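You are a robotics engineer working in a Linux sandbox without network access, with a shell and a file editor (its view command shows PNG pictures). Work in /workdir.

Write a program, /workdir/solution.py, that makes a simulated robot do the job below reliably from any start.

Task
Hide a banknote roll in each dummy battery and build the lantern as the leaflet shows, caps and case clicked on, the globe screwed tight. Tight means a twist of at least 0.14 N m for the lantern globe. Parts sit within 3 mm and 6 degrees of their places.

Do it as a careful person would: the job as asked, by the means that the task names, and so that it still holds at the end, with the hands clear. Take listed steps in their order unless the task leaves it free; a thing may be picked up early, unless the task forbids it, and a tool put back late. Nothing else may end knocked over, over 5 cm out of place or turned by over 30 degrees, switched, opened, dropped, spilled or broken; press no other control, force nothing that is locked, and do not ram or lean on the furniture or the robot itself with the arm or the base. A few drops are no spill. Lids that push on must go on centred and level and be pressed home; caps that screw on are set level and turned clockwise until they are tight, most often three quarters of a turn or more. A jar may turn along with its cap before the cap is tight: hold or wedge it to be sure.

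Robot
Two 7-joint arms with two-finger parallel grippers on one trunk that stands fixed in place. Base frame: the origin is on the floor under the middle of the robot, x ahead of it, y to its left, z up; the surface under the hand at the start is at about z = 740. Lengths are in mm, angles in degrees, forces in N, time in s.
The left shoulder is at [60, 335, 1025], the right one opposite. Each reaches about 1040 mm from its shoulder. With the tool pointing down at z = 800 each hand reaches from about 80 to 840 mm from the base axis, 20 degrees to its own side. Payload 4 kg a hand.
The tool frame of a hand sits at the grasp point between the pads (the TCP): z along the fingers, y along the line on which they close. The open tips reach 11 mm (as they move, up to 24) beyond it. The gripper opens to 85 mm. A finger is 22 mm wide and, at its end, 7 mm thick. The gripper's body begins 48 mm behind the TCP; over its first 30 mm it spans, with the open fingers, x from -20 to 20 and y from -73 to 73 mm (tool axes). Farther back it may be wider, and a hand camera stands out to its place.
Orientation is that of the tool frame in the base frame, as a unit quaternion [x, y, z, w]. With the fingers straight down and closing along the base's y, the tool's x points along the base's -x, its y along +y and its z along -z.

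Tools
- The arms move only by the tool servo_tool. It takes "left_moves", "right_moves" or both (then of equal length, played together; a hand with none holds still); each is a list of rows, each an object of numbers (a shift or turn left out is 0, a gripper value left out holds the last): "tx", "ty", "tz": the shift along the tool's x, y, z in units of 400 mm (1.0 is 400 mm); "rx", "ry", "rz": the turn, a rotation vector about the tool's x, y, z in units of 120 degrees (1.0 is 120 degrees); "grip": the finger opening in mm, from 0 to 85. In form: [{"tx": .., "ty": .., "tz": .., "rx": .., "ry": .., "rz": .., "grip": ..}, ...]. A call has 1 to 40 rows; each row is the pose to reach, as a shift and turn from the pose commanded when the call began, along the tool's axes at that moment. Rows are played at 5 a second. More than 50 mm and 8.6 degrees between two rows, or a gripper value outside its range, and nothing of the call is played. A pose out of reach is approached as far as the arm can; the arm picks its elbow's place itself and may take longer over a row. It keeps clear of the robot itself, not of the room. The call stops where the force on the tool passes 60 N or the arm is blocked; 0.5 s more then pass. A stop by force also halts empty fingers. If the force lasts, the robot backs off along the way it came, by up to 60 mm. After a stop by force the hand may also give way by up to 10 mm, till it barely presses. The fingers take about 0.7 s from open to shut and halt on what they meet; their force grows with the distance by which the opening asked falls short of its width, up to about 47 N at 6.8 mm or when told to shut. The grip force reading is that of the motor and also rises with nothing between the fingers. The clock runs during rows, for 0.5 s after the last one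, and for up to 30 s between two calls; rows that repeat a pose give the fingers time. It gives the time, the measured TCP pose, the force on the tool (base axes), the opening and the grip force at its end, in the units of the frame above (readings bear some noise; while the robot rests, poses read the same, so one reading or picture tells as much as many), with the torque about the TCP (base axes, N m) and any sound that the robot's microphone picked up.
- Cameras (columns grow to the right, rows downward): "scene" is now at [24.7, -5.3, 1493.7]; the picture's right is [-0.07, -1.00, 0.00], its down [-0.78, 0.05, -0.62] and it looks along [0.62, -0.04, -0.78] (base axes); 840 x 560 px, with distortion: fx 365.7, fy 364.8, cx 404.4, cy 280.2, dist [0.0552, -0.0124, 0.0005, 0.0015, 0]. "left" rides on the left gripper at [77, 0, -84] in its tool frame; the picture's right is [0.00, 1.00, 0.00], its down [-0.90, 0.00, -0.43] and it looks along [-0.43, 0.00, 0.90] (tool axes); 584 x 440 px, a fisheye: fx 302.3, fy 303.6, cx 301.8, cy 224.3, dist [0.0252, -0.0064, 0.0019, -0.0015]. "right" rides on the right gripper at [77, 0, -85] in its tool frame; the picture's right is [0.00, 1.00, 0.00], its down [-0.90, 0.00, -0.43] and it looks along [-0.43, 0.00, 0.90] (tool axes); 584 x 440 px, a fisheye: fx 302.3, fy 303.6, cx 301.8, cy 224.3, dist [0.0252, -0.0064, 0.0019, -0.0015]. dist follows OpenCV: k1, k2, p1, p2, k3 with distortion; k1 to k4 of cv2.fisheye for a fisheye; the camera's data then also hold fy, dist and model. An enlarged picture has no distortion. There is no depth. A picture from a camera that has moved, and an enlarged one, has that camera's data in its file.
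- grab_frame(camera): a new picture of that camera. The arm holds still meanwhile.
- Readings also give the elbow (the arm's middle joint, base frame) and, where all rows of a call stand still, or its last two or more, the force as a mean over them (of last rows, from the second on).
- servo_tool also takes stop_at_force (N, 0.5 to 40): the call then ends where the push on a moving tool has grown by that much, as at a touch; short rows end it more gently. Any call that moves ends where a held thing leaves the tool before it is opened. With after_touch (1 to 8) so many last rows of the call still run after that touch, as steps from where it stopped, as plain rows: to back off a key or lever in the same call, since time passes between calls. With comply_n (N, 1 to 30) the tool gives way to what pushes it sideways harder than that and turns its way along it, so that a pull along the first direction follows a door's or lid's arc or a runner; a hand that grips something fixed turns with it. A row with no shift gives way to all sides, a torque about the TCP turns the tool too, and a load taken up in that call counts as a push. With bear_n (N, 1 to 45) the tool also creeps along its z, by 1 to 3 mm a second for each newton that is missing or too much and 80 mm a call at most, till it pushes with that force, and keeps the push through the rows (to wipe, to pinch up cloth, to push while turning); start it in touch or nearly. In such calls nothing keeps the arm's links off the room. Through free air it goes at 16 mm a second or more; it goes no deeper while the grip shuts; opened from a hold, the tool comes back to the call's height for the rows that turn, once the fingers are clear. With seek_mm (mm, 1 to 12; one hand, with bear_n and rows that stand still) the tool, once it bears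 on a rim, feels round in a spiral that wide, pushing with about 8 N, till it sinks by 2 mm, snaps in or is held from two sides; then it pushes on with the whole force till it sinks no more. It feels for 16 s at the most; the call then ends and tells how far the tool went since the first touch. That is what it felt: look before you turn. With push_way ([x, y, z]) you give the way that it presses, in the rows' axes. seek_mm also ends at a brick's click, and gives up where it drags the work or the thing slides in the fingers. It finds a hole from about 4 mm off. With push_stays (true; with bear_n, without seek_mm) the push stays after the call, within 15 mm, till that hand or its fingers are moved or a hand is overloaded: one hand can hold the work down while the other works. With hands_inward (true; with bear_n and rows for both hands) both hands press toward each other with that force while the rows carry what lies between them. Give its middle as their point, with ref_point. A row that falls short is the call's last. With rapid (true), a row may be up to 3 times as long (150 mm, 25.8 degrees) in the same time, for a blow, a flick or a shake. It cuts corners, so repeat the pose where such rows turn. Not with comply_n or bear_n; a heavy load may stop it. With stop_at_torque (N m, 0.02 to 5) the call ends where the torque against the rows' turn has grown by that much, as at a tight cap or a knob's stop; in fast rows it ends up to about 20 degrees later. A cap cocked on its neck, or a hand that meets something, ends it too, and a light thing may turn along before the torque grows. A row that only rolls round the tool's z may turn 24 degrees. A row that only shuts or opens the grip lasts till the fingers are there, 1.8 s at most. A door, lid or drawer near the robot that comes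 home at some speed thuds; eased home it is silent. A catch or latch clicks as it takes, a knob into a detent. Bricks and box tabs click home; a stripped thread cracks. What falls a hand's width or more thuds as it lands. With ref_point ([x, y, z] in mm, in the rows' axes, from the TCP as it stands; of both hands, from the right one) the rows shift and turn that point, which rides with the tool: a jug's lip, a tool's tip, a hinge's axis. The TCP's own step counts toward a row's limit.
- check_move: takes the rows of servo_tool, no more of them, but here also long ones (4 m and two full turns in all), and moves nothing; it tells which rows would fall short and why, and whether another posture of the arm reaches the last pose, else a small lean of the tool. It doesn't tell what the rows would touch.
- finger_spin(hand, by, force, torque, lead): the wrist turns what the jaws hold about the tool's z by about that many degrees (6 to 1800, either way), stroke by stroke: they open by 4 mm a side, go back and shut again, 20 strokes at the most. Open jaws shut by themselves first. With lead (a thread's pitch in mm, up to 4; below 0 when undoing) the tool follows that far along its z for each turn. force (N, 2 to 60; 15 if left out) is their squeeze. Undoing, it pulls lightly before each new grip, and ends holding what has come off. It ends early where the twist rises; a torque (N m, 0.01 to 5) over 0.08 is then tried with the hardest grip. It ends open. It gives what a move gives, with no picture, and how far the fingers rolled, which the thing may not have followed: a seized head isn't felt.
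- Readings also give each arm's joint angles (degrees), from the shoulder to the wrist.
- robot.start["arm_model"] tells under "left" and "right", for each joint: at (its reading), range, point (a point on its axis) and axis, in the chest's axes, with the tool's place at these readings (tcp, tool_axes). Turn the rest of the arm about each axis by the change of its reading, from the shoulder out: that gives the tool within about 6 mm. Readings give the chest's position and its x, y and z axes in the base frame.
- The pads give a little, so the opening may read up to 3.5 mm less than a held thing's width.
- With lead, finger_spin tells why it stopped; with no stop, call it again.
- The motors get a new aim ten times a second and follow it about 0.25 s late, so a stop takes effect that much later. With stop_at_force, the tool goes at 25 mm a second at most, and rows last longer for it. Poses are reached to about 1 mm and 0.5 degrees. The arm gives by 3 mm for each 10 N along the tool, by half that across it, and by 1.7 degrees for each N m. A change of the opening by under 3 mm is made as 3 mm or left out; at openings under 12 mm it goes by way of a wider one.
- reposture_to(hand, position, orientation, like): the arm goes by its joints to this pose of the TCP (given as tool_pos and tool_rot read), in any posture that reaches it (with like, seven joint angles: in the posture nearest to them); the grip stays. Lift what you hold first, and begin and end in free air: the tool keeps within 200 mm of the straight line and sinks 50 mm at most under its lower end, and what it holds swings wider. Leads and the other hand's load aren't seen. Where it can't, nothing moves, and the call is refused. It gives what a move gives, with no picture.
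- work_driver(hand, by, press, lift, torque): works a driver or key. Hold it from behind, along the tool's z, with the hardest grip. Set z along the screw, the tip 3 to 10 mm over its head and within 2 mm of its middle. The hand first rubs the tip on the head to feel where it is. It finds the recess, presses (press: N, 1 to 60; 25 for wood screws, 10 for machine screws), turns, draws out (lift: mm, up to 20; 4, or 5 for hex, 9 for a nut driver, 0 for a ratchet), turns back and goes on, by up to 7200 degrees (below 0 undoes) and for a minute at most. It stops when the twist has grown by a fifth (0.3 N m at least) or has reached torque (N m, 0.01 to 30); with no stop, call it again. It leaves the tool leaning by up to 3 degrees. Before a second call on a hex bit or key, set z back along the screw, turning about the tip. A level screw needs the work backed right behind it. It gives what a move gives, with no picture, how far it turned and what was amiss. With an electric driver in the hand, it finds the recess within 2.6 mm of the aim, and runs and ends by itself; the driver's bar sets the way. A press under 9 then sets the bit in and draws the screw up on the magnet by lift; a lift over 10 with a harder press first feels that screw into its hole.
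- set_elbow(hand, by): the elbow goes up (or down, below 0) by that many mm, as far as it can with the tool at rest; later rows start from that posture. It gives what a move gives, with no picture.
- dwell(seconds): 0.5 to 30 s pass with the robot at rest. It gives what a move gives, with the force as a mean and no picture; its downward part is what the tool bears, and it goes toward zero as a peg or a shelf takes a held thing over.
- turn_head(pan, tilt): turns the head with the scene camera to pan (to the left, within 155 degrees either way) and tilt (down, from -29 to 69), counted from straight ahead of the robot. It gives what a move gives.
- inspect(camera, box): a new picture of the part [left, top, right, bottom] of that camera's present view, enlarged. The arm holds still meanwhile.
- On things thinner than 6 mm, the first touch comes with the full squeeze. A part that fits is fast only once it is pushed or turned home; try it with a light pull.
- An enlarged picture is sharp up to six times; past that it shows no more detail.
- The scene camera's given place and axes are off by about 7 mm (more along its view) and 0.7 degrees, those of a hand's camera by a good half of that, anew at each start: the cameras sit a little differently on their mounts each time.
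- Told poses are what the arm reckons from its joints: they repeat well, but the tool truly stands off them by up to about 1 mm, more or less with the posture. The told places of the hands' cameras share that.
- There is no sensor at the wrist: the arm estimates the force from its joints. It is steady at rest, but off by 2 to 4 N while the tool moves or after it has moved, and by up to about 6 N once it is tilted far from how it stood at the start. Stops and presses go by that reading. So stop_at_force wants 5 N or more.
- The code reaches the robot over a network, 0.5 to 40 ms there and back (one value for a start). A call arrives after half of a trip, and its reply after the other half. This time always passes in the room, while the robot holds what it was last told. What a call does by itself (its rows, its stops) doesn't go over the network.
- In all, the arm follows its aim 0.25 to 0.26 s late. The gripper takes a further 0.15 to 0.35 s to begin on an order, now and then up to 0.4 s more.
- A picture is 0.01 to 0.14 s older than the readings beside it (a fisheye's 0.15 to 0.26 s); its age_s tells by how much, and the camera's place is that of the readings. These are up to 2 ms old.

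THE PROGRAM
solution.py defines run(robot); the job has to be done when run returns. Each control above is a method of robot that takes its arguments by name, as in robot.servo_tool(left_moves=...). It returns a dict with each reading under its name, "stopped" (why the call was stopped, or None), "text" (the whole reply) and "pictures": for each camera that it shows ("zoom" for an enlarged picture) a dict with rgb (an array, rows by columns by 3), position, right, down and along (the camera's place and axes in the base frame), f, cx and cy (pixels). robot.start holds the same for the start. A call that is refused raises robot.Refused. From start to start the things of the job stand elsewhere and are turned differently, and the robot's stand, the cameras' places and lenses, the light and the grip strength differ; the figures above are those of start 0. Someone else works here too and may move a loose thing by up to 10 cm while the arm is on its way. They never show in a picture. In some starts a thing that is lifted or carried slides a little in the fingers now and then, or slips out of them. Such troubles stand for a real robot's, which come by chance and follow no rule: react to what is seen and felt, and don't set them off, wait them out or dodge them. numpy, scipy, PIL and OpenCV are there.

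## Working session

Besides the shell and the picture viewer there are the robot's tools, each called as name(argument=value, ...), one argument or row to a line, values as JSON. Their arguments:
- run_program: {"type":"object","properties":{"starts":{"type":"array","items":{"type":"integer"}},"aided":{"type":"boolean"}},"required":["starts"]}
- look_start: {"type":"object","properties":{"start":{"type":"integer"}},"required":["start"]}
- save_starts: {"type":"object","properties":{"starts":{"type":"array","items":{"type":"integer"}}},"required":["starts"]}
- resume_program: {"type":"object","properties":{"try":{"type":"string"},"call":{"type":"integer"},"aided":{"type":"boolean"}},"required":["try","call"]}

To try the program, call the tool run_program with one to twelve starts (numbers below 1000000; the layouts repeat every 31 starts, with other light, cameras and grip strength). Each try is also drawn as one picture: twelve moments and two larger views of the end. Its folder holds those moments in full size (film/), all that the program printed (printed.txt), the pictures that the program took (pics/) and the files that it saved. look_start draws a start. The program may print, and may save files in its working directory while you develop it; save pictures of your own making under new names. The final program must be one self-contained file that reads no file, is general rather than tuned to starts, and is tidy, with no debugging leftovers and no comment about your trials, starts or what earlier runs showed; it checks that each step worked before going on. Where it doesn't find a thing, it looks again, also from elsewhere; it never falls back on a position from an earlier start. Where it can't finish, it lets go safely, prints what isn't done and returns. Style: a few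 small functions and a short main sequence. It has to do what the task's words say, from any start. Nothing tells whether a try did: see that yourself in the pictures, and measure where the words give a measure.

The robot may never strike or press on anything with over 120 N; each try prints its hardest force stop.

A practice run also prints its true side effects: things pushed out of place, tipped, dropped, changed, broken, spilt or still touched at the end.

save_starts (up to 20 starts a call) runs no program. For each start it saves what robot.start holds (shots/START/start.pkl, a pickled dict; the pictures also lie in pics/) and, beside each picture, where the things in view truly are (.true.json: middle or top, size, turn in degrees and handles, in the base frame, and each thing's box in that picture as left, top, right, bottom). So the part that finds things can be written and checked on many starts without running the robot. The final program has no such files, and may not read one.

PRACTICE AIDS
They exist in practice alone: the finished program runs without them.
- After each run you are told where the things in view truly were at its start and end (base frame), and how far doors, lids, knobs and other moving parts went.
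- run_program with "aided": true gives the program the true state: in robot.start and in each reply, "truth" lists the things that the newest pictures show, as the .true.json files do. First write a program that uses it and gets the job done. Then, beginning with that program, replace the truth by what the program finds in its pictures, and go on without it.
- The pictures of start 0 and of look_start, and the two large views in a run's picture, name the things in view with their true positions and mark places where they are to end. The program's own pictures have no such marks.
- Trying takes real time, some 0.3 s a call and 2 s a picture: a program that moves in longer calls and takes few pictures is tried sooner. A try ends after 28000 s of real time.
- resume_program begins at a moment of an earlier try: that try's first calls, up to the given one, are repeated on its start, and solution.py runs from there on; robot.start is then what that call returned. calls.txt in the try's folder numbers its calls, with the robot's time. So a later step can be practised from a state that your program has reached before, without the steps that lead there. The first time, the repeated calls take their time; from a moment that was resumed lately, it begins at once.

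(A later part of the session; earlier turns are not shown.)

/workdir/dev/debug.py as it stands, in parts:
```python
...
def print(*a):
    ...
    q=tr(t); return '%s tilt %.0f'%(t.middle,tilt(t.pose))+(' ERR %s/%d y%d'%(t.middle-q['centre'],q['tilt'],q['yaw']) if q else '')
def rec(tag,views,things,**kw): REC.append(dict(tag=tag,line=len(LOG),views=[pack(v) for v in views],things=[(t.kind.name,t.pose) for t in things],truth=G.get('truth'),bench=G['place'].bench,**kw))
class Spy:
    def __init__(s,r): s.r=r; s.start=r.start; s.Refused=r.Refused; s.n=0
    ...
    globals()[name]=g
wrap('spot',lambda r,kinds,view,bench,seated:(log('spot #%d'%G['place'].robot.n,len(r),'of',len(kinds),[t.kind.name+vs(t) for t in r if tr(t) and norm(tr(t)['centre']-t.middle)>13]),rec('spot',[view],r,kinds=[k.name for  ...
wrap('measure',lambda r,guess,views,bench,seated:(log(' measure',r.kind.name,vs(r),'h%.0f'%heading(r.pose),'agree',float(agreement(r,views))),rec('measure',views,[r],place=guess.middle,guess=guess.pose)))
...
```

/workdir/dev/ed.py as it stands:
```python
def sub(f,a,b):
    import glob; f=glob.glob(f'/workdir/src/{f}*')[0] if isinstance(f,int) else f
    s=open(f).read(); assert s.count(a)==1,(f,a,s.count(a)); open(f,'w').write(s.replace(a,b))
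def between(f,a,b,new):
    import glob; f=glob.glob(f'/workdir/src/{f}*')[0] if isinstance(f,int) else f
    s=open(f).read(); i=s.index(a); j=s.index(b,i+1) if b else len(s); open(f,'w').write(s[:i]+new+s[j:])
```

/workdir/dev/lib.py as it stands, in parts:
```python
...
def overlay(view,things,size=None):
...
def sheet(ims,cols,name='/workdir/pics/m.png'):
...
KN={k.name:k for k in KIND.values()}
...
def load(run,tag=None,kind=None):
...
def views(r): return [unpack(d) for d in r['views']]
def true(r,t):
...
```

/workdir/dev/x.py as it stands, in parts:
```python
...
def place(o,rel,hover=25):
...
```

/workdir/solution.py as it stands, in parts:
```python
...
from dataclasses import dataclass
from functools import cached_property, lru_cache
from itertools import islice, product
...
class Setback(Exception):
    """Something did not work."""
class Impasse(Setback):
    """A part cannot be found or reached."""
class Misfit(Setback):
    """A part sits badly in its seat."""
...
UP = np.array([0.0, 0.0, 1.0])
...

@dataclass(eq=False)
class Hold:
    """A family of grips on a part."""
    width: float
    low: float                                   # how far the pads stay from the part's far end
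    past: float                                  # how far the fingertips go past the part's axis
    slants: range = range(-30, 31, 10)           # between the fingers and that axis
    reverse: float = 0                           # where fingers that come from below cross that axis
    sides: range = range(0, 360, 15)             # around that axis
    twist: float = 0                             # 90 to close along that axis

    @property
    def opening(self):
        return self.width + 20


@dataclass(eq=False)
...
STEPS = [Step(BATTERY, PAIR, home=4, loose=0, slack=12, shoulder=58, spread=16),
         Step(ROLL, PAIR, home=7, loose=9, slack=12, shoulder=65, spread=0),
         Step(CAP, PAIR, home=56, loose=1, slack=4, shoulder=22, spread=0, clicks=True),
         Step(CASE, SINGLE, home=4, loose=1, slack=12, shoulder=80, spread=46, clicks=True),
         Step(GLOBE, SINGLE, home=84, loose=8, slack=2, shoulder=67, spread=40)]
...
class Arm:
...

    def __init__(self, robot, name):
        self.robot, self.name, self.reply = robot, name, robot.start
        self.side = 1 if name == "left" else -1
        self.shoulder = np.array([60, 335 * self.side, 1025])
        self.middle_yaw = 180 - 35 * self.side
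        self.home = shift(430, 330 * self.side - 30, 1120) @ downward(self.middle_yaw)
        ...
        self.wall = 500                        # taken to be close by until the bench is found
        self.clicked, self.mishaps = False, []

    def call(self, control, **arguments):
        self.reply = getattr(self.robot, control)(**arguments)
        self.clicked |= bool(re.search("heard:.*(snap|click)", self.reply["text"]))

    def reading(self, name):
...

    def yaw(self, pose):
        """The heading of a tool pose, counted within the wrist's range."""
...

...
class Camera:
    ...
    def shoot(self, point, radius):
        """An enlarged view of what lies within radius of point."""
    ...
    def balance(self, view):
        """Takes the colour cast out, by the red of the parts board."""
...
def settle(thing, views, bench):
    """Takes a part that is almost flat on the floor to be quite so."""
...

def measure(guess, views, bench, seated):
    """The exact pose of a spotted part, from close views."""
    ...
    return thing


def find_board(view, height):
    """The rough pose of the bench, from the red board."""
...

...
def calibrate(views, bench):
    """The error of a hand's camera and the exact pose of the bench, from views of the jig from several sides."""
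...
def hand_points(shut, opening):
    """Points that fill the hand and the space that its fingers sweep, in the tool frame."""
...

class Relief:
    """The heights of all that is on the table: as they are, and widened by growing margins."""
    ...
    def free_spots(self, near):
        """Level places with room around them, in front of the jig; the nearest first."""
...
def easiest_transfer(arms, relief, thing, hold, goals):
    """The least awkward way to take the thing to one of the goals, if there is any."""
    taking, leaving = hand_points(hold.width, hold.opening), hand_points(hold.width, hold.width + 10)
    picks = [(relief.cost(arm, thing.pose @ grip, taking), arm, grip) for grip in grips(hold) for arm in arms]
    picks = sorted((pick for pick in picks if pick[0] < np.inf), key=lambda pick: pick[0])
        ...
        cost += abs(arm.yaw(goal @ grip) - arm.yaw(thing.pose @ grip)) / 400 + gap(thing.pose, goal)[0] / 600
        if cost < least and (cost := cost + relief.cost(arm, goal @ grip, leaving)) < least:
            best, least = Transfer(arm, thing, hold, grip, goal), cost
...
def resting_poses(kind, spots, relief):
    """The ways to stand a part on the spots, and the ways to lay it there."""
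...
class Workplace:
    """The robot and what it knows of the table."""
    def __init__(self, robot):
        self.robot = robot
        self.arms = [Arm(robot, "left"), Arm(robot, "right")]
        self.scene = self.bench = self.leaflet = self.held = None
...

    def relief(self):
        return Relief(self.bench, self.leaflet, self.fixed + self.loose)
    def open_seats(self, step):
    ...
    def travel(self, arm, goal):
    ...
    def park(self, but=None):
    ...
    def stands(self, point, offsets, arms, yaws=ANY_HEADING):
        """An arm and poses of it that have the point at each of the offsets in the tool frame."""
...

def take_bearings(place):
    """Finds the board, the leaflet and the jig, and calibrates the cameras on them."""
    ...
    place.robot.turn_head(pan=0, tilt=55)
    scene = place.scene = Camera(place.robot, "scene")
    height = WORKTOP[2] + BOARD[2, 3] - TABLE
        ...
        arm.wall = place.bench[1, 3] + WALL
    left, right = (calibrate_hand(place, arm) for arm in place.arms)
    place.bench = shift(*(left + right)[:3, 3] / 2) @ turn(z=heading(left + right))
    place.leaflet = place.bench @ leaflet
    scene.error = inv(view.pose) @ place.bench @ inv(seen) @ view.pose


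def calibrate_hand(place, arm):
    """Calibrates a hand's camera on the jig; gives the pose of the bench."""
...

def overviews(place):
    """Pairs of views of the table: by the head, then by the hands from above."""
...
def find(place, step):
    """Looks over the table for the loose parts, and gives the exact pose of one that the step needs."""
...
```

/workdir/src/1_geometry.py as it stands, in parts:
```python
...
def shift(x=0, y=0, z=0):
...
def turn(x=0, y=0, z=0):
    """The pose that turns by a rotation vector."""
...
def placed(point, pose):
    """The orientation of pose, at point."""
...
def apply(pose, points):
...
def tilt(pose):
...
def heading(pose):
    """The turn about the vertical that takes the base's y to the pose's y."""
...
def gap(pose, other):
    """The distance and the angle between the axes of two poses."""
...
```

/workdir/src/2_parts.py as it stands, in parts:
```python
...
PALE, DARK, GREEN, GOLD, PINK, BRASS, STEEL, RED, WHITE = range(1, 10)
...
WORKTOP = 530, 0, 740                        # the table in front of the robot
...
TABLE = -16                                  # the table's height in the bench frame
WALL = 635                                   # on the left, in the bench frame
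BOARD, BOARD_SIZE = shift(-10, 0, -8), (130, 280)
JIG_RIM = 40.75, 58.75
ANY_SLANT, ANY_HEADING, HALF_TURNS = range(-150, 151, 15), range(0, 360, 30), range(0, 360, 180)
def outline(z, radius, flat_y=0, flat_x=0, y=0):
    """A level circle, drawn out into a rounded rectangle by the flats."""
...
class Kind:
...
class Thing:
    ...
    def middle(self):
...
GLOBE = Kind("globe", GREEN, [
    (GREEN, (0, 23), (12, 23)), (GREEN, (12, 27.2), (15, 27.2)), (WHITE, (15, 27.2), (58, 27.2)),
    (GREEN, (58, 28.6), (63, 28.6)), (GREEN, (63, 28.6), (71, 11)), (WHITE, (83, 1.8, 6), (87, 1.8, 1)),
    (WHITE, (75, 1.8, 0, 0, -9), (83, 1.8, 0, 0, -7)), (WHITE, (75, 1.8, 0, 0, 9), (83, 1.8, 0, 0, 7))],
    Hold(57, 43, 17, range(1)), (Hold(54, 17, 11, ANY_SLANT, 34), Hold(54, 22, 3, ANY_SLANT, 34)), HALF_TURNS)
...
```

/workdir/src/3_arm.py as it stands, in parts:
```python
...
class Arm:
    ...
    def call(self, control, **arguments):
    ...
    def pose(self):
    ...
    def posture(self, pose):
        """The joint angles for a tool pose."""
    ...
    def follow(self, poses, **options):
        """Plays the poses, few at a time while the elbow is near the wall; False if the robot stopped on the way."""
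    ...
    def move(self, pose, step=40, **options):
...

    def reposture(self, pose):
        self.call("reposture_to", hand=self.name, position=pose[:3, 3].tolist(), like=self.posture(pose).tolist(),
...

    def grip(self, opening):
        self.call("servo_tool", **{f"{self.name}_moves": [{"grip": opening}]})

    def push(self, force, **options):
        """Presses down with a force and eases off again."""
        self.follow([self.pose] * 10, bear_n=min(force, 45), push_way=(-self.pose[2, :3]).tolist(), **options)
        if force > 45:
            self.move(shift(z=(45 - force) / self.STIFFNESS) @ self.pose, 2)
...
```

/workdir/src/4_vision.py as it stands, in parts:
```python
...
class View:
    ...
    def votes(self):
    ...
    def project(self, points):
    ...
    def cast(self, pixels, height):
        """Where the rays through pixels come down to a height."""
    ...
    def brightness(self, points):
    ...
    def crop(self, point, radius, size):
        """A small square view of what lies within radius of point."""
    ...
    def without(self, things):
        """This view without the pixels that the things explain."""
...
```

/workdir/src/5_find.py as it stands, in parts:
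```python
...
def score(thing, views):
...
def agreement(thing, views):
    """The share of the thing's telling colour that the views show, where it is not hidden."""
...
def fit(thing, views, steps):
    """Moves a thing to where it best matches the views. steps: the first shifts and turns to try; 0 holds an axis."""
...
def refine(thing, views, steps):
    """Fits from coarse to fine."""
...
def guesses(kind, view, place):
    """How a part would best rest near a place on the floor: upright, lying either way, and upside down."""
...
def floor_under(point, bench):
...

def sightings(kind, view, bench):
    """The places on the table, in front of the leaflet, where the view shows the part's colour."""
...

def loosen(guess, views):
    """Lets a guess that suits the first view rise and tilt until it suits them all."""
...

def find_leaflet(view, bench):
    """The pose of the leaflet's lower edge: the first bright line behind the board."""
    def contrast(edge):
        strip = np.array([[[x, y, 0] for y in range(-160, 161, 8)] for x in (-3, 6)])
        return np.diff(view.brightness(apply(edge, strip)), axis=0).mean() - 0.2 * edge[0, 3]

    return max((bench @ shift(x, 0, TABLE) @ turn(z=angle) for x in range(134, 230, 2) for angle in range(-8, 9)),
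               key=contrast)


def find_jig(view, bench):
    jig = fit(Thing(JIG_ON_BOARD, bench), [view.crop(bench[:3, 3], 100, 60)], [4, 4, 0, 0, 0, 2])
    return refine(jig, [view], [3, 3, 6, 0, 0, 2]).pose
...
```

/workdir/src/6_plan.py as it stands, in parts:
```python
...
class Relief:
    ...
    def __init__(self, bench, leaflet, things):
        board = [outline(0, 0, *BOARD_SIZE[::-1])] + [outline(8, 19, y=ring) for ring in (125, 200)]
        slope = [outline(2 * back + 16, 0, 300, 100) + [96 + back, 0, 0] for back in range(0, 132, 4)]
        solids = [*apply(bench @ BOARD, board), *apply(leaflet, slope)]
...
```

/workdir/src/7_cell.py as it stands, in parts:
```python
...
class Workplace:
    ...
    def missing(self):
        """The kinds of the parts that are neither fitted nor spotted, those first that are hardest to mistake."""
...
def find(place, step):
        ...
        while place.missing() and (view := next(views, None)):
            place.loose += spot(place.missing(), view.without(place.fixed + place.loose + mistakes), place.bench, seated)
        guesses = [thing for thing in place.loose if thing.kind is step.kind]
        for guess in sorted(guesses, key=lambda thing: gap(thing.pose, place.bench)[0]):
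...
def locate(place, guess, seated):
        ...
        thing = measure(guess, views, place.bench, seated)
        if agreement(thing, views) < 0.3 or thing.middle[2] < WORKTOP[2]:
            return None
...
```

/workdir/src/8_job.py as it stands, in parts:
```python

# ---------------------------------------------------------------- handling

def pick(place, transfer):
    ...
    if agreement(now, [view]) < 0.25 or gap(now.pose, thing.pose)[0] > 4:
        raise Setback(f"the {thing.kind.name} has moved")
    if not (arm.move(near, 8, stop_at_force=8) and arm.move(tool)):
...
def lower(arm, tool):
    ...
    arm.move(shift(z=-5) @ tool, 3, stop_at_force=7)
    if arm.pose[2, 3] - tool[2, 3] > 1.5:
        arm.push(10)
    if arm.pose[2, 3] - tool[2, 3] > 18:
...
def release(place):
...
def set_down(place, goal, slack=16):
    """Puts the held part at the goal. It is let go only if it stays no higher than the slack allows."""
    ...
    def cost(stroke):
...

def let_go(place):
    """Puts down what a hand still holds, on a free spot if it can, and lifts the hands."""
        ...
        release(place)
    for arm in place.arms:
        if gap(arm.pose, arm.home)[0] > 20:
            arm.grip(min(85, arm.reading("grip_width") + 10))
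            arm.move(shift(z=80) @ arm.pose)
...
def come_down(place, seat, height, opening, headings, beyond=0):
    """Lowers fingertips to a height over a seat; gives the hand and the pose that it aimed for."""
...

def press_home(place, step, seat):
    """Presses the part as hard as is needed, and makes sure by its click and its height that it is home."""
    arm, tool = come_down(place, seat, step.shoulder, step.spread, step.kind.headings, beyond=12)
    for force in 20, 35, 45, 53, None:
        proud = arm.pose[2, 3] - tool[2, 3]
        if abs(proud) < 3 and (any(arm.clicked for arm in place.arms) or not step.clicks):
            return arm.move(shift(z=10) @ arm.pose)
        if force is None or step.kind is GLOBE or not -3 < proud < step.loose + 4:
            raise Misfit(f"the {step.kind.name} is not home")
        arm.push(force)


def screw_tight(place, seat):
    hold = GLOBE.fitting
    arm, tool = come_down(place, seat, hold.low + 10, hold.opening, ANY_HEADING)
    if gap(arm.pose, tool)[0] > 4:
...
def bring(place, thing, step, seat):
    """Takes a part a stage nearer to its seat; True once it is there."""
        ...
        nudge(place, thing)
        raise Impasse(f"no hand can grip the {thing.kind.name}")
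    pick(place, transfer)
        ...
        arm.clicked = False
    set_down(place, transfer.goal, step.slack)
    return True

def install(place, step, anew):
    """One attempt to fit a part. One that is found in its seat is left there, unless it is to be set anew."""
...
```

```bash
cd /workdir && python3 - <<'E'
exec(open('dev/ed.py').read())
between(5,'def find_leaflet(','def find_jig(','''def find_leaflet(view, bench):
    """The pose of the leaflet's lower edge: the first bright line behind the board."""
    def contrast(edge, half_width):
        strip = np.array([[[x, y, 0] for y in range(-half_width, half_width + 1, 5)] for x in (-3, 6)])
        return np.diff(view.brightness(apply(edge, strip)), axis=0).mean()

    lines = [bench @ shift(x, 0, TABLE) @ turn(z=angle) for x in range(134, 230, 2) for angle in range(-8, 9)]
    line = max(lines, key=lambda edge: contrast(edge, 160) - 0.2 * edge[0, 3])
    return max((line @ shift(y=y) for y in range(-150, 151, 3)), key=lambda edge: contrast(edge, LEAFLET))


''')
sub(2,"JIG_RIM = ","LEAFLET = 210                                # half of its width; it leans back by half of its height\nJIG_RIM = ")
sub(6,"outline(2 * back + 16, 0, 300, 100)","outline(2 * back + 16, 0, LEAFLET + 20, 100)")
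between(5,'def sightings(','def loosen(','''def possible(thing, leaflet):
    """False for a thing that would be within the table or the leaflet, as the pictures on the leaflet would."""
    back, aside, height = apply(inv(leaflet), thing.points).T
    return height.min() > -12 and not np.any((height / 2 + 15 < back) & (back < 200) & (np.abs(aside) < LEAFLET - 15))


def sightings(kind, view, bench, leaflet):
    """The places on the table where the view shows the part's colour."""
    points = view.cast(np.argwhere(view.votes[kind.colour] > 0.3)[:, ::-1], bench[2, 3] + kind.length / 3)
    ahead, aside, _ = apply(inv(bench), points).T
    back, along, _ = apply(inv(leaflet), points).T
    printed = (back > -10) & (np.abs(along) < LEAFLET + back / 2)
    points = points[(np.abs(ahead) < 440) & (np.abs(aside) < WALL) & ~printed]
    cells, members, counts = np.unique(points[:, :2] // 40, axis=0, return_inverse=True, return_counts=True)
    return [floor_under(points[members.ravel() == cell].mean(axis=0), bench)
            for cell in np.argsort(-counts)[:10] if counts[cell] > 8]


def spot(kinds, view, bench, leaflet, seated):
    """The loose parts that a view shows, roughly placed. seated: parts as they would be if they fell into a seat."""
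    things = []
    for kind in kinds:
        found = [thing for place in sightings(kind, view, bench, leaflet) for thing in guesses(kind, view, place)]
        found += [thing for thing in seated if thing.kind is kind]
        found = [thing for thing in found if possible(thing, leaflet) and agreement(thing, [view]) > 0.25]
        if not found:
            continue
        best = max(found, key=lambda thing: score(thing, [view]))
        best = fit(best, [view.crop(best.middle, kind.reach + 10, 100)], [2, 2, 0, 0, 0, 8])
        if agreement(best, [view]) > 0.35:
            things.append(best)
            view = view.without([best])
    return things


''')
sub(7,'''            place.loose += spot(place.missing(), view.without(place.fixed + place.loose + mistakes), place.bench, seated)
''','''            view = view.without(place.fixed + place.loose + mistakes)
            place.loose += spot(place.missing(), view, place.bench, place.leaflet, seated)
''')
sub(7,"or thing.middle[2] < WORKTOP[2]:","or not possible(thing, place.leaflet):")
sub('dev/debug.py',"lambda r,kinds,view,bench,seated:","lambda r,kinds,view,bench,leaflet,seated:")
sub('dev/debug.py',"bench=G['place'].bench,","bench=G['place'].bench,leaflet=G['place'].leaflet,")
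E
cat > dev/ts2.py <<'E'
exec(open('/workdir/dev/lib.py').read())
from multiprocessing import Pool
cv2.setNumThreads(1)
def one(d):
    R=list(load(d,'spot'))
    if not R: return ''
    L=[q for r in load(d) for q in r['truth'] or [] if 'leaflet' in q['name']]
    v=views(R[0])[0]; e=find_leaflet(v,R[0]['bench']); out=[d[4:]]
    if L: out.append(str(apply(inv(e),L[0]['centre'])[:2].round()))
    for r in R if len(sys.argv)>2 else []:
        T=spot([KN[k] for k in r['kinds']],views(r)[0],r['bench'],e,[])
        bad=['%s%s'%(t.kind.name,t.middle.round()) for t in T if not true(r,t) or norm(t.middle-true(r,t)['centre'])>25]
        if bad or len(T)<len(r['T']): out.append('L%d %d/%d %s'%(r['line'],len(T),len(r['T']),bad))
    return ' '.join(out)
print('; '.join(Pool(2).map(one,[d.split('/')[-1] for d in sorted(glob.glob('/workdir/runs/'+sys.argv[1]))],1)))
E
time python3 dev/ts2.py '03[03]*' all
```

```text
start11 [94.  0.]; start14 [90.  5.]; start16 [91.  1.]; start17 [92.  0.]; start18 [90. 33.]; start19 [91. 37.] L88 1/1 ['globe[683. 110. 792.]'] L93 1/1 ['globe[553.  67. 792.]'] L106 1/1 ['globe[496.  37. 792.]'] L123 1/1 ['globe[553.  77. 784.]'] L172 1/1 ['globe[703.  68. 792.]'] L208 1/1 ['globe[558.  69. 792.]'] L240 1/1 ['globe[599.  75. 777.]'] L282 1/1 ['globe[615. 137. 792.]'] L321 1/1 ['globe[590. 131. 792.]'] L363 1/1 ['globe[714. 123. 784.]'] L416 1/1 ['globe[519.  93. 792.]']; start3 [94.  0.]; start4 [92. -0.] L47 2/2 ['case[593. -81. 772.]']; start5 [92.  3.]; start6 [91.  4.]; start19 [91. 37.]; start31 [90. -5.]; start32 [92.  2.] L10 6/7 [] L43 1/2 [] L58 0/1 [] L65 0/1 [] L72 0/1 [] L79 0/1 []; start33 [93. -2.] L5 8/8 ['banknote roll[ 605. -307.  760.]'] L10 7/7 ['banknote roll[ 606. -308.  760.]', 'banknote roll[708. -20. 760.]'] L15 6/6 ['banknote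 roll[ 605. -307.  760.]', 'banknote roll[708. -19. 760.]'] L20 5/5 ['banknote roll[ 605. -307.  760.]']; start34 [92.  0.]; start35 [90. -1.]; start36 [92. -2.]; start37 [92.  2.]; start38 [91.  0.]; start39 [90.  1.]; ; start43 [94.  2.] L4 8/8 ['banknote roll[639. 211. 760.]'] L9 7/7 ['banknote roll[640. 211. 760.]']
real	9m13.475s
user	17m30.535s
sys	0m31.025s
```

```bash
cd /workdir && sed -i 's/for y in range(-150, 151, 3))/for y in range(-240, 241, 3))/' src/5_find.py && python3 dev/ts2.py '0[23][0357]*' | tr -d '.' ; cat > dev/ts3.py <<'E'
exec(open('/workdir/dev/lib.py').read())
from multiprocessing import Pool
cv2.setNumThreads(1)
def one(d):
    out=[];seen=set()
    for r in load(d,'spot'):
        v=None
        for q in r['truth']:
            K=[k for k in KN.values() if q['name'].endswith(k.name) and k.name in r['kinds']]
            key=tuple(np.round(np.array(q['centre'])/4))
            if not K or key in seen or norm(np.array(q['centre'])[:2]-r['bench'][:2,3])<30: continue
            seen.add(key); K=K[0]; v=v or views(r)[0]
            g=list(guesses(K,v,floor_under(np.array(q['centre']),r['bench']))); s=[score(t,[v]) for t in g]
            if max(s)>50: out.append((K.name,45<q['tilt']<135,s[0]/max(s[1],s[2],1)))
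    return out
O=sum(Pool(2).map(one,[d.split('/')[-1] for d in sorted(glob.glob('/workdir/runs/0[23][035789]*')) if d.split('/')[-1]>'025'],1),[])
for k in KN:
    for l in False,True:
        x=np.sort([o[2] for o in O if o[0]==k and o[1]==l]); print(k,'lying' if l else 'upright',len(x),x[-7:] if l else x[:10])
E
python3 dev/ts3.py
```

```text
; ; start0 [91  1]; start1 [90  3]; start2 [92  4]; start6 [93  2]; start7 [93  1]; start8 [90  1]; start10 [92  1]; start15 [94  5]; start11 [94  0]; start14 [90  5]; start16 [91  1]; start17 [92  0]; start18 [90 33]; start19 [91 37]; start3 [94  0]; start4 [92 -0]; start5 [92  3]; start6 [91  4]; start19 [91 37]; start31 [90 -5]; start32 [92  2]; start33 [93 -2]; start34 [92  0]; start35 [90 -1]; start36 [92 -2]; start37 [92  2]; start38 [91  0]; start39 [90  1]; ; start43 [94  2]; ; ; 
battery upright 76 [1.88 1.9  1.9  1.97 2.   2.04 2.07 2.08 2.17 2.25]
battery lying 6 [0.   0.02 0.05 0.14 0.17 0.23]
banknote roll upright 72 [0.62 0.72 0.87 0.88 0.95 0.96 0.96 0.96 0.97 0.98]
banknote roll lying 5 [-0.45 -0.    0.24  0.33  0.47]
cap upright 77 [0.79 0.88 0.89 0.9  0.91 0.91 0.92 0.92 0.93 0.93]
cap lying 1 [0.57]
case upright 35 [0.71 1.36 1.53 1.54 1.71 1.71 1.73 1.83 1.89 1.9 ]
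case lying 42 [0.51 0.52 0.53 0.55 0.56 0.6  0.65]
globe upright 42 [1.04 1.11 1.31 1.33 1.41 1.82 2.01 2.14 2.19 2.24]
globe lying 74 [ 0.83  0.89  0.92  0.95  0.99  7.4  31.85]
```

```bash
cd /workdir && python3 - <<'E'
exec(open('/workdir/dev/lib.py').read())
ims=[]
for d in '030_start18','030_start19':
    r=next(load(d,'spot')); v=views(r)[0]; e=find_leaflet(v,r['bench']); im=overlay(v,[])
    for p in v.project(apply(e,[[0,-210,0],[0,210,0]])): cv2.circle(im,tuple(p.astype(int)),5,(255,0,0),2)
    ims.append(cv2.resize(im[:im.shape[0]//2],None,fx=.8,fy=.8))
sheet(ims,1)
E
```

```text
(no output)
```

View /workdir/pics/m.png

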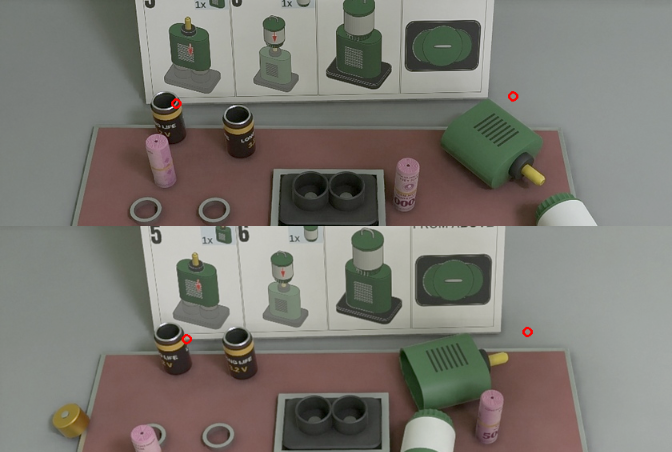

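```bash
cd /workdir && python3 - <<'E'
exec(open('dev/ed.py').read())
between(5,'def find_leaflet(','def find_jig(','''def find_leaflet(view, bench):
    """The pose of the leaflet's lower edge, from its white margins: the first bright line behind the board."""
    def contrast(pose, pairs):
        return np.diff(view.brightness(apply(pose, pairs))).mean()

    foot = [[(-3, y, 0), (6, y, 0)] for y in range(-160, 161, 8)]
    sides = [[(z / 2, side * (LEAFLET + y), z) for y in (6, -4)] for z in range(20, 120, 5) for side in (-1, 1)]
    lines = [bench @ shift(x, 0, TABLE) @ turn(z=angle) for x in range(134, 230, 2) for angle in range(-8, 9)]
    line = max(lines, key=lambda pose: contrast(pose, foot) - 0.2 * pose[0, 3])
    return max((line @ shift(y=y) for y in range(-200, 201, 2)), key=lambda pose: contrast(pose, sides))


''')
sub(5,"        best = max(found, key=lambda thing: score(thing, [view]))\n","        upright = 1 if kind is GLOBE else 1.5        # in doubt a part stands, for then it needs the most room\n        best = max(found, key=lambda thing: score(thing, [view]) * (upright if tilt(thing.pose) < 45 else 1))\n")
# start posture, wobble, opening after the press, retried bearings
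between(3,'    def reposture(','    def grip(','''    def go_home(self):
        """Goes by the joints from high above the table to the usual posture; False if the robot refuses."""
        with suppress(self.robot.Refused):
            self.call("reposture_to", hand=self.name, position=self.home[:3, 3].tolist(),
                      orientation=Rotation.from_matrix(self.home[:3, :3]).as_quat().tolist(),
                      like=self.posture(self.home).tolist())
        return gap(self.pose, self.home)[0] < 20

''')
between(3,'    def push(','        if force > 45','''    def push(self, force, wobble=0, **options):
        """Presses down with a force, going round in a small circle if asked, and eases off again."""
        circle = [shift(*wobble * turn(z=angle)[:3, 0]) @ self.pose for angle in range(0, 361, 45)]
        self.follow([self.pose, *circle, self.pose], bear_n=min(force, 45), push_way=(-self.pose[2, :3]).tolist(), **options)
''')
sub(8,"arm.push(10)","arm.push(10, wobble=1.5)")
sub(8,"            return arm.move(shift(z=10) @ arm.pose)\n","            arm.move(shift(z=10) @ arm.pose)\n            return arm.grip(step.spread + 10)\n")
E
python3 dev/ts2.py '0[23][0357]*' | tr -d '.' | sed 's/start//g'
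```

```text
; ; 0 [91 -1]; 1 [90  2]; 2 [92  1]; 6 [91  2]; 7 [93  2]; 8 [90 -0]; 10 [92  3]; 15 [94  3]; 11 [94  1]; 14 [90  4]; 16 [91  2]; 17 [92  1]; 18 [90 -0]; 19 [91  2]; 3 [94  0]; 4 [92 -0]; 5 [92 -0]; 6 [91  1]; 19 [91  2]; 31 [90 -3]; 32 [92 -1]; 33 [93  1]; 34 [90  1]; 35 [90  1]; 36 [92  0]; 37 [92  2]; 38 [91  1]; 39 [90  2]; ; 43 [94  1]; ; ; 
```

```bash
cd /workdir && for f in runs/03[03]*/log.txt; do echo "$(echo $f | cut -c6-16) $(grep 'measure globe' $f | tail -1 | grep -o ' y.* h[-0-9]*' | awk '{y=substr($1,2);h=substr($2,2); print ((h-y+720)%180)-90}') $(grep -o 'rolled: [0-9]*' $f | awk '{s+=$2}END{print s}')"; done | tr '\n' ';'
```

```text
(no output)
```

```bash
cd /workdir && cat > dev/tl.py <<'E'
exec(open('/workdir/dev/lib.py').read())
LOOP=Kind("loop",WHITE,GLOBE.pieces[-3:])
O=[]
for r in load('0[23][03578]*','measure','globe'):
    t=r['T'][0]; q=true(r,t)
    if r['run']<'025' or tilt(t.pose)>1 or not q or norm(q['centre']-t.middle)>4: continue
    V=views(r); e=lambda t:(heading(t.pose)-q['yaw'])%180-90
    a=refine(Thing(LOOP,t.pose),V,[1,1,1,0,0,4])
    b=[e(refine(Thing(LOOP,t.pose),[v],[1,1,0,0,0,4])) for v in V]
    O.append([e(t),e(a),np.median(b),np.mean(b)])
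O=np.array(O); print(len(O),O.mean(0),O.std(0),np.abs(O).max(0))
E
python3 dev/tl.py
```

```text
37 [0.34 0.07 0.41 0.43] [1.61 0.9  1.32 1.37] [5.12 2.31 4.03 4.62]
```

```bash
cd /workdir && python3 - <<'E'
exec(open('dev/ed.py').read())
sub(2,"\n\n@dataclass\nclass Step",'LOOP = Kind("loop of the globe", WHITE, GLOBE.pieces[-3:])\n\n\n@dataclass\nclass Step')
between(5,'def measure(','def find_board(','''def align_loop(globe, views):
    """Turns a standing globe about its axis until its loop matches the views."""
    loops = [Thing(LOOP, globe.pose @ turn(z=angle)) for angle in range(0, 180, 3)]
    loop = refine(max(loops, key=lambda loop: score(loop, views)), views, [1, 1, 1, 0, 0, 4])
    return Thing(GLOBE, globe.pose @ turn(z=heading(inv(globe.pose) @ loop.pose)))


def measure(guess, views, bench, seated):
    """The exact pose of a spotted part, from close views."""
    behind = floor_under(views[0].cast(views[0].project(guess.middle), bench[2, 3] + 15), bench)
    found = [guess, *guesses(guess.kind, views[0], behind)]
    found += [thing for thing in seated if norm(thing.middle - guess.middle) < 80]
    thing = max((loosen(thing, views) for thing in found), key=lambda thing: score(thing, views))
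    thing = settle(refine(thing, views, [2, 2, 2, 6, 6, 6]), views, bench)
    return align_loop(thing, views) if thing.kind is GLOBE and tilt(thing.pose) < 45 else thing


''')
between(3,'    def go_home(','    def grip(','''    def go_home(self):
        """Goes by the joints to the usual posture, if the hand is high enough and the robot finds a way."""
        if self.pose[2, 3] > WORKTOP[2] + 230:
            with suppress(self.robot.Refused):
                self.call("reposture_to", hand=self.name, position=self.home[:3, 3].tolist(),
                          orientation=Rotation.from_matrix(self.home[:3, :3]).as_quat().tolist(),
                          like=self.posture(self.home).tolist())

''')
between(7,'def take_bearings(','    scene = place.scene','''def take_bearings(place, setbacks):
    """Finds the board, the leaflet and the jig, and calibrates the cameras on them; from elsewhere after a setback."""
    aside = (0, 8, -8, 15, -15)[len(setbacks) % 5]
    for arm in 2 * place.arms:                       # at first either may be in the other's way
        arm.go_home()
    place.robot.turn_head(pan=aside, tilt=55)
''')
sub(7,"calibrate_hand(place, arm) for","calibrate_hand(place, arm, arm.middle_yaw + aside) for")
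sub(7,"inv(seen) @ view.pose\n","inv(seen) @ view.pose\n    return True\n")
between(7,'def calibrate_hand(','def overviews(','''def calibrate_hand(place, arm, yaw):
    """Calibrates a hand's camera on the jig; gives the pose of the bench."""
    jig, views = place.bench[:3, 3], []
    for swing, offset in [(-100, (40, 0, 100)), (-50, (30, 70, 180)), (-10, (-25, 0, 115)), (20, (0, -70, 120)),
                          (50, (45, 0, 180)), (80, (40, 0, 100))]:
        place.travel(arm, *place.stands(jig, [offset], [arm], [yaw + swing * arm.side])[1])
        if not views:
            arm.camera.balance(arm.camera.shoot(jig, 120))
        views.append(arm.camera.shoot(jig, 105))
    error, bench = calibrate(views, place.bench)
    arm.camera.error = arm.camera.error @ error
    return bench


''')
for n in 4,5:
    import glob; f=glob.glob(f'src/{n}*')[0]; s=open(f).read().replace('raise Setback(','raise Impasse('); open(f,'w').write(s)
between(8,'def let_go(','# ------','''def put_aside(place):
    """Puts the held part on a free spot; failing that, lowers it onto whatever is beneath."""
    transfer, relief = place.held, place.relief()
    arm = transfer.arm
    standing, lying = resting_poses(transfer.thing.kind, relief.free_spots(arm.pose[:3, 3])[:6], relief)
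    goals = sorted(standing + lying, key=lambda goal: relief.cost(arm, goal @ transfer.grip, leaving(transfer.hold)))
    with suppress(Setback, place.robot.Refused):
        if goals:
            return set_down(place, goals[0])
    if transfer.gripped:
        arm.move(shift(z=WORKTOP[2] - arm.pose[2, 3]) @ arm.pose, 4, stop_at_force=7)


def let_go(place):
    """Frees the hands and lifts them."""
    if place.held and place.held.gripped:
        put_aside(place)
    if place.held:
        release(place)
    for arm in place.arms:
        if not arm.parked:
            with suppress(place.robot.Refused):
                arm.grip(min(85, arm.reading("grip_width") + 10))
                arm.move(shift(z=80) @ arm.pose)
            arm.go_home()


''')
sub(3,"    def yaw(self, pose):","    @property\n    def parked(self):\n        return gap(self.pose, self.home)[0] < 20\n\n    def yaw(self, pose):")
sub(7,"gap(arm.pose, arm.home)[0] > 20","not arm.parked")
sub(6,"class Relief:",'''def taking(hold):
    return hand_points(hold.width, hold.opening)


def leaving(hold):
    return hand_points(hold.width, hold.width + 10)


class Relief:''')
sub(6,"    taking, leaving = hand_points(hold.width, hold.opening), hand_points(hold.width, hold.width + 10)\n","")
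sub(6,"grip, taking)","grip, taking(hold))"); sub(6,"grip, leaving)","grip, leaving(hold))")
between(8,'def press_home(','def screw_tight(','''def press_home(place, step, seat):
    """Presses the part until it has clicked, if it should, and makes sure by its height that it is home."""
    arm, tool = come_down(place, seat, step.shoulder, step.spread, step.kind.headings, beyond=12)
    for force in () if step.kind is GLOBE else (20, 35, 45, 53):
        if not (-3 if step.clicks and not place.clicked else 3) < arm.height_over(tool) < step.loose + 4:
            break
        arm.push(force)
    proud = arm.height_over(tool)
    arm.move(shift(z=10) @ arm.pose)
    arm.grip(step.spread + 10)
    if abs(proud) > 3:
        raise Misfit(f"the {step.kind.name} is not home")


''')
sub(3,"    def yaw(self, pose):","    def height_over(self, pose):\n        return self.pose[2, 3] - pose[2, 3]\n\n    def yaw(self, pose):")
f='src/8_job.py'; s=open(f).read().replace('arm.pose[2, 3] - tool[2, 3]','arm.height_over(tool)'); open(f,'w').write(s)
sub(7,"    def relief(self):","    @property\n    def clicked(self):\n        return any(arm.clicked for arm in self.arms)\n\n    def relief(self):")
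sub(8,"    for arm in place.arms:\n        arm.clicked = False\n    set_down(place, transfer.goal, step.slack)","    set_down(place, transfer.goal, step.slack)")
between(8,'def install(','','''def in_seat(thing, step, seat):
    top = apply(inv(seat) @ thing.pose, step.kind.length * UP) - step.kind.length * UP
    return norm(top[:2]) < 4 and abs(top[2]) < step.loose + 6 and tilt(thing.pose) < 20


def install(step, place, setbacks):
    """One attempt to fit a part; True once the step is done. A part that sat badly is set anew."""
    anew = bool(setbacks) and isinstance(setbacks[-1], Misfit)
    thing = find(place, step)
    seat = min(place.open_seats(step), key=lambda seat: gap(seat, thing.pose)[0])
    if in_seat(thing, step, seat) and not anew:
        place.loose.append(thing)
    elif not bring(place, thing, step, seat):
        return False
    if step.kind is GLOBE:
        screw_tight(place, seat)
    press_home(place, step, seat)
    if step.clicks and not place.clicked:
        raise Misfit(f"the {step.kind.name} has not clicked")
    for arm in place.arms:
        arm.clicked = False
    place.loose.pop()
    place.built.append(Thing(step.kind, seat))
    return not place.open_seats(step)


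def persist(place, attempt):
    """Repeats an attempt until it says that it is done, freeing the hands after each setback."""
    setbacks = []
    for _ in range(20):
        try:
            if attempt(place, setbacks):
                return
        except (Setback, place.robot.Refused) as setback:
            setbacks.append(setback)
            if sum(isinstance(earlier, Impasse) for earlier in setbacks) == 5:
                raise
            print(f"Trying again: {setback}.")
            let_go(place)
    raise Setback("too many attempts failed")


def run(robot):
    place, to_do = Workplace(robot), list(STEPS)
    try:
        persist(place, take_bearings)
        while to_do:
            persist(place, partial(install, to_do[0]))
            to_do.pop(0)
        place.park()
        print("The lantern is built.")
    except (Setback, robot.Refused) as setback:
        let_go(place)
        print(f"Stopped: {setback}. Not fitted: {', '.join(step.kind.name for step in to_do) or 'nothing'}.")
''')
sub(1,"cached_property, lru_cache","cached_property, lru_cache, partial")
E
cat src/*.py dev/debug.py > solution.py; python3 -c "exec(open('solution.py').read())"; grep -h -o "heard:.*" runs/03*/log.txt | sort | uniq -c; grep -B3 "heard: snap" runs/03[03]*/log.txt | grep -c "came down"
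```

```text
      1 heard: pop
     62 heard: snap
      1 heard: snap stopped in row 9 (right hand): the held thing left the tool; the commanded pose is now the measured one
62
```

```bash
cd /workdir && python3 - <<'E'
exec(open('dev/ed.py').read())
sub(3,"def __init__(self, robot, name):\n        self.robot, self.name, self.reply = robot, name, robot.start","def __init__(self, robot, name, sounds):\n        self.robot, self.name, self.sounds, self.reply = robot, name, sounds, robot.start")
sub(3,"self.clicked, self.mishaps = False, []","self.mishaps = []                      # poses that gave trouble")
sub(3,'''        self.clicked |= bool(re.search("heard:.*(snap|click)", self.reply["text"]))''','''        self.sounds += re.findall("snap|click|pop", self.reply["text"].partition("heard:")[2].partition("\\n")[0])''')
sub(7,'''        self.robot = robot
        self.arms = [Arm(robot, "left"), Arm(robot, "right")]''','''        self.robot, self.sounds = robot, []
        self.arms = [Arm(robot, name, self.sounds) for name in ("left", "right")]''')
sub(7,"return any(arm.clicked for arm in self.arms)",'return bool(self.sounds) and self.sounds[-1] != "pop"')
sub(8,"    for arm in place.arms:\n        arm.clicked = False\n","    place.sounds.clear()\n")
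E
cat src/*.py dev/debug.py > solution.py; python3 -c "exec(open('solution.py').read())"
```

```text
(no output)
```

run_program(
  starts=[40,66],
  aided=true,
)

```text
start 40: the program ran to its end; ended at 923 s after 557 calls; force stops 0; side effects: none; picture: runs/036_start40/film.png
truly, at the start (base frame, mm): dummy battery middle [738.0, 83.0, 777.0], turned 9.0 degrees; pink banknote roll middle [633.0, 148.0, 780.0], turned -105.0 degrees; dummy battery middle [694.0, 221.0, 777.0], turned -80.0 degrees; pink banknote roll middle [750.0, 214.0, 780.0], turned 137.0 degrees; battery cap middle [571.0, 147.0, 759.0], turned 88.0 degrees; battery cap middle [566.0, 99.0, 759.0], turned -89.0 degrees; lantern case middle [631.0, -86.0, 771.0], turned 70.0 degrees; lantern globe middle [546.0, -178.0, 776.0], turned 102.0 degrees; lantern foot middle [658.0, 50.0, 765.0], turned -90.0 degrees; red parts board middle [648.0, 50.0, 748.0], turned -90.0 degrees
truly, at the end (base frame, mm): dummy battery middle [658.0, 70.0, 789.0], turned 26.0 degrees; pink banknote roll middle [657.0, 70.0, 795.0], turned -109.0 degrees; dummy battery middle [659.0, 31.0, 789.0], turned -150.0 degrees; pink banknote roll middle [659.0, 32.0, 795.0], turned 130.0 degrees; battery cap middle [659.0, 31.0, 823.0], turned 99.0 degrees; battery cap middle [658.0, 70.0, 823.0], turned -101.0 degrees; lantern case middle [659.0, 50.0, 818.0], turned 90.0 degrees; lantern globe middle [659.0, 51.0, 884.0], turned -89.0 degrees
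The lantern is built.

start 66: the program ran to its end; ended at 884 s after 540 calls; force stops 0; side effects: none; picture: runs/036_start66/film.png
truly, at the start (base frame, mm): dummy battery middle [669.0, 107.0, 777.0], turned -132.0 degrees; pink banknote roll middle [683.0, 56.0, 780.0], turned -168.0 degrees; dummy battery middle [677.0, 183.0, 777.0], turned -147.0 degrees; pink banknote roll middle [566.0, 143.0, 780.0], turned 39.0 degrees; battery cap middle [495.0, 229.0, 759.0], turned 40.0 degrees; battery cap middle [645.0, 279.0, 759.0], turned -143.0 degrees; lantern case middle [669.0, -128.0, 771.0], turned -23.0 degrees; lantern globe middle [328.0, -147.0, 768.0], turned 20.0 degrees; lantern foot middle [608.0, 0.0, 765.0], turned -90.0 degrees; red parts board middle [598.0, 0.0, 748.0], turned -90.0 degrees
truly, at the end (base frame, mm): dummy battery middle [608.0, 20.0, 789.0], turned -133.0 degrees; pink banknote roll middle [608.0, 20.0, 795.0], turned -172.0 degrees; dummy battery middle [608.0, -19.0, 789.0], turned -159.0 degrees; pink banknote roll middle [608.0, -19.0, 795.0], turned 34.0 degrees; battery cap middle [608.0, 20.0, 823.0], turned 27.0 degrees; battery cap middle [608.0, -19.0, 823.0], turned -157.0 degrees; lantern case middle [608.0, 0.0, 818.0], turned 90.0 degrees; lantern globe middle [608.0, 0.0, 884.0], turned -90.0 degrees
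The lantern is built.
```

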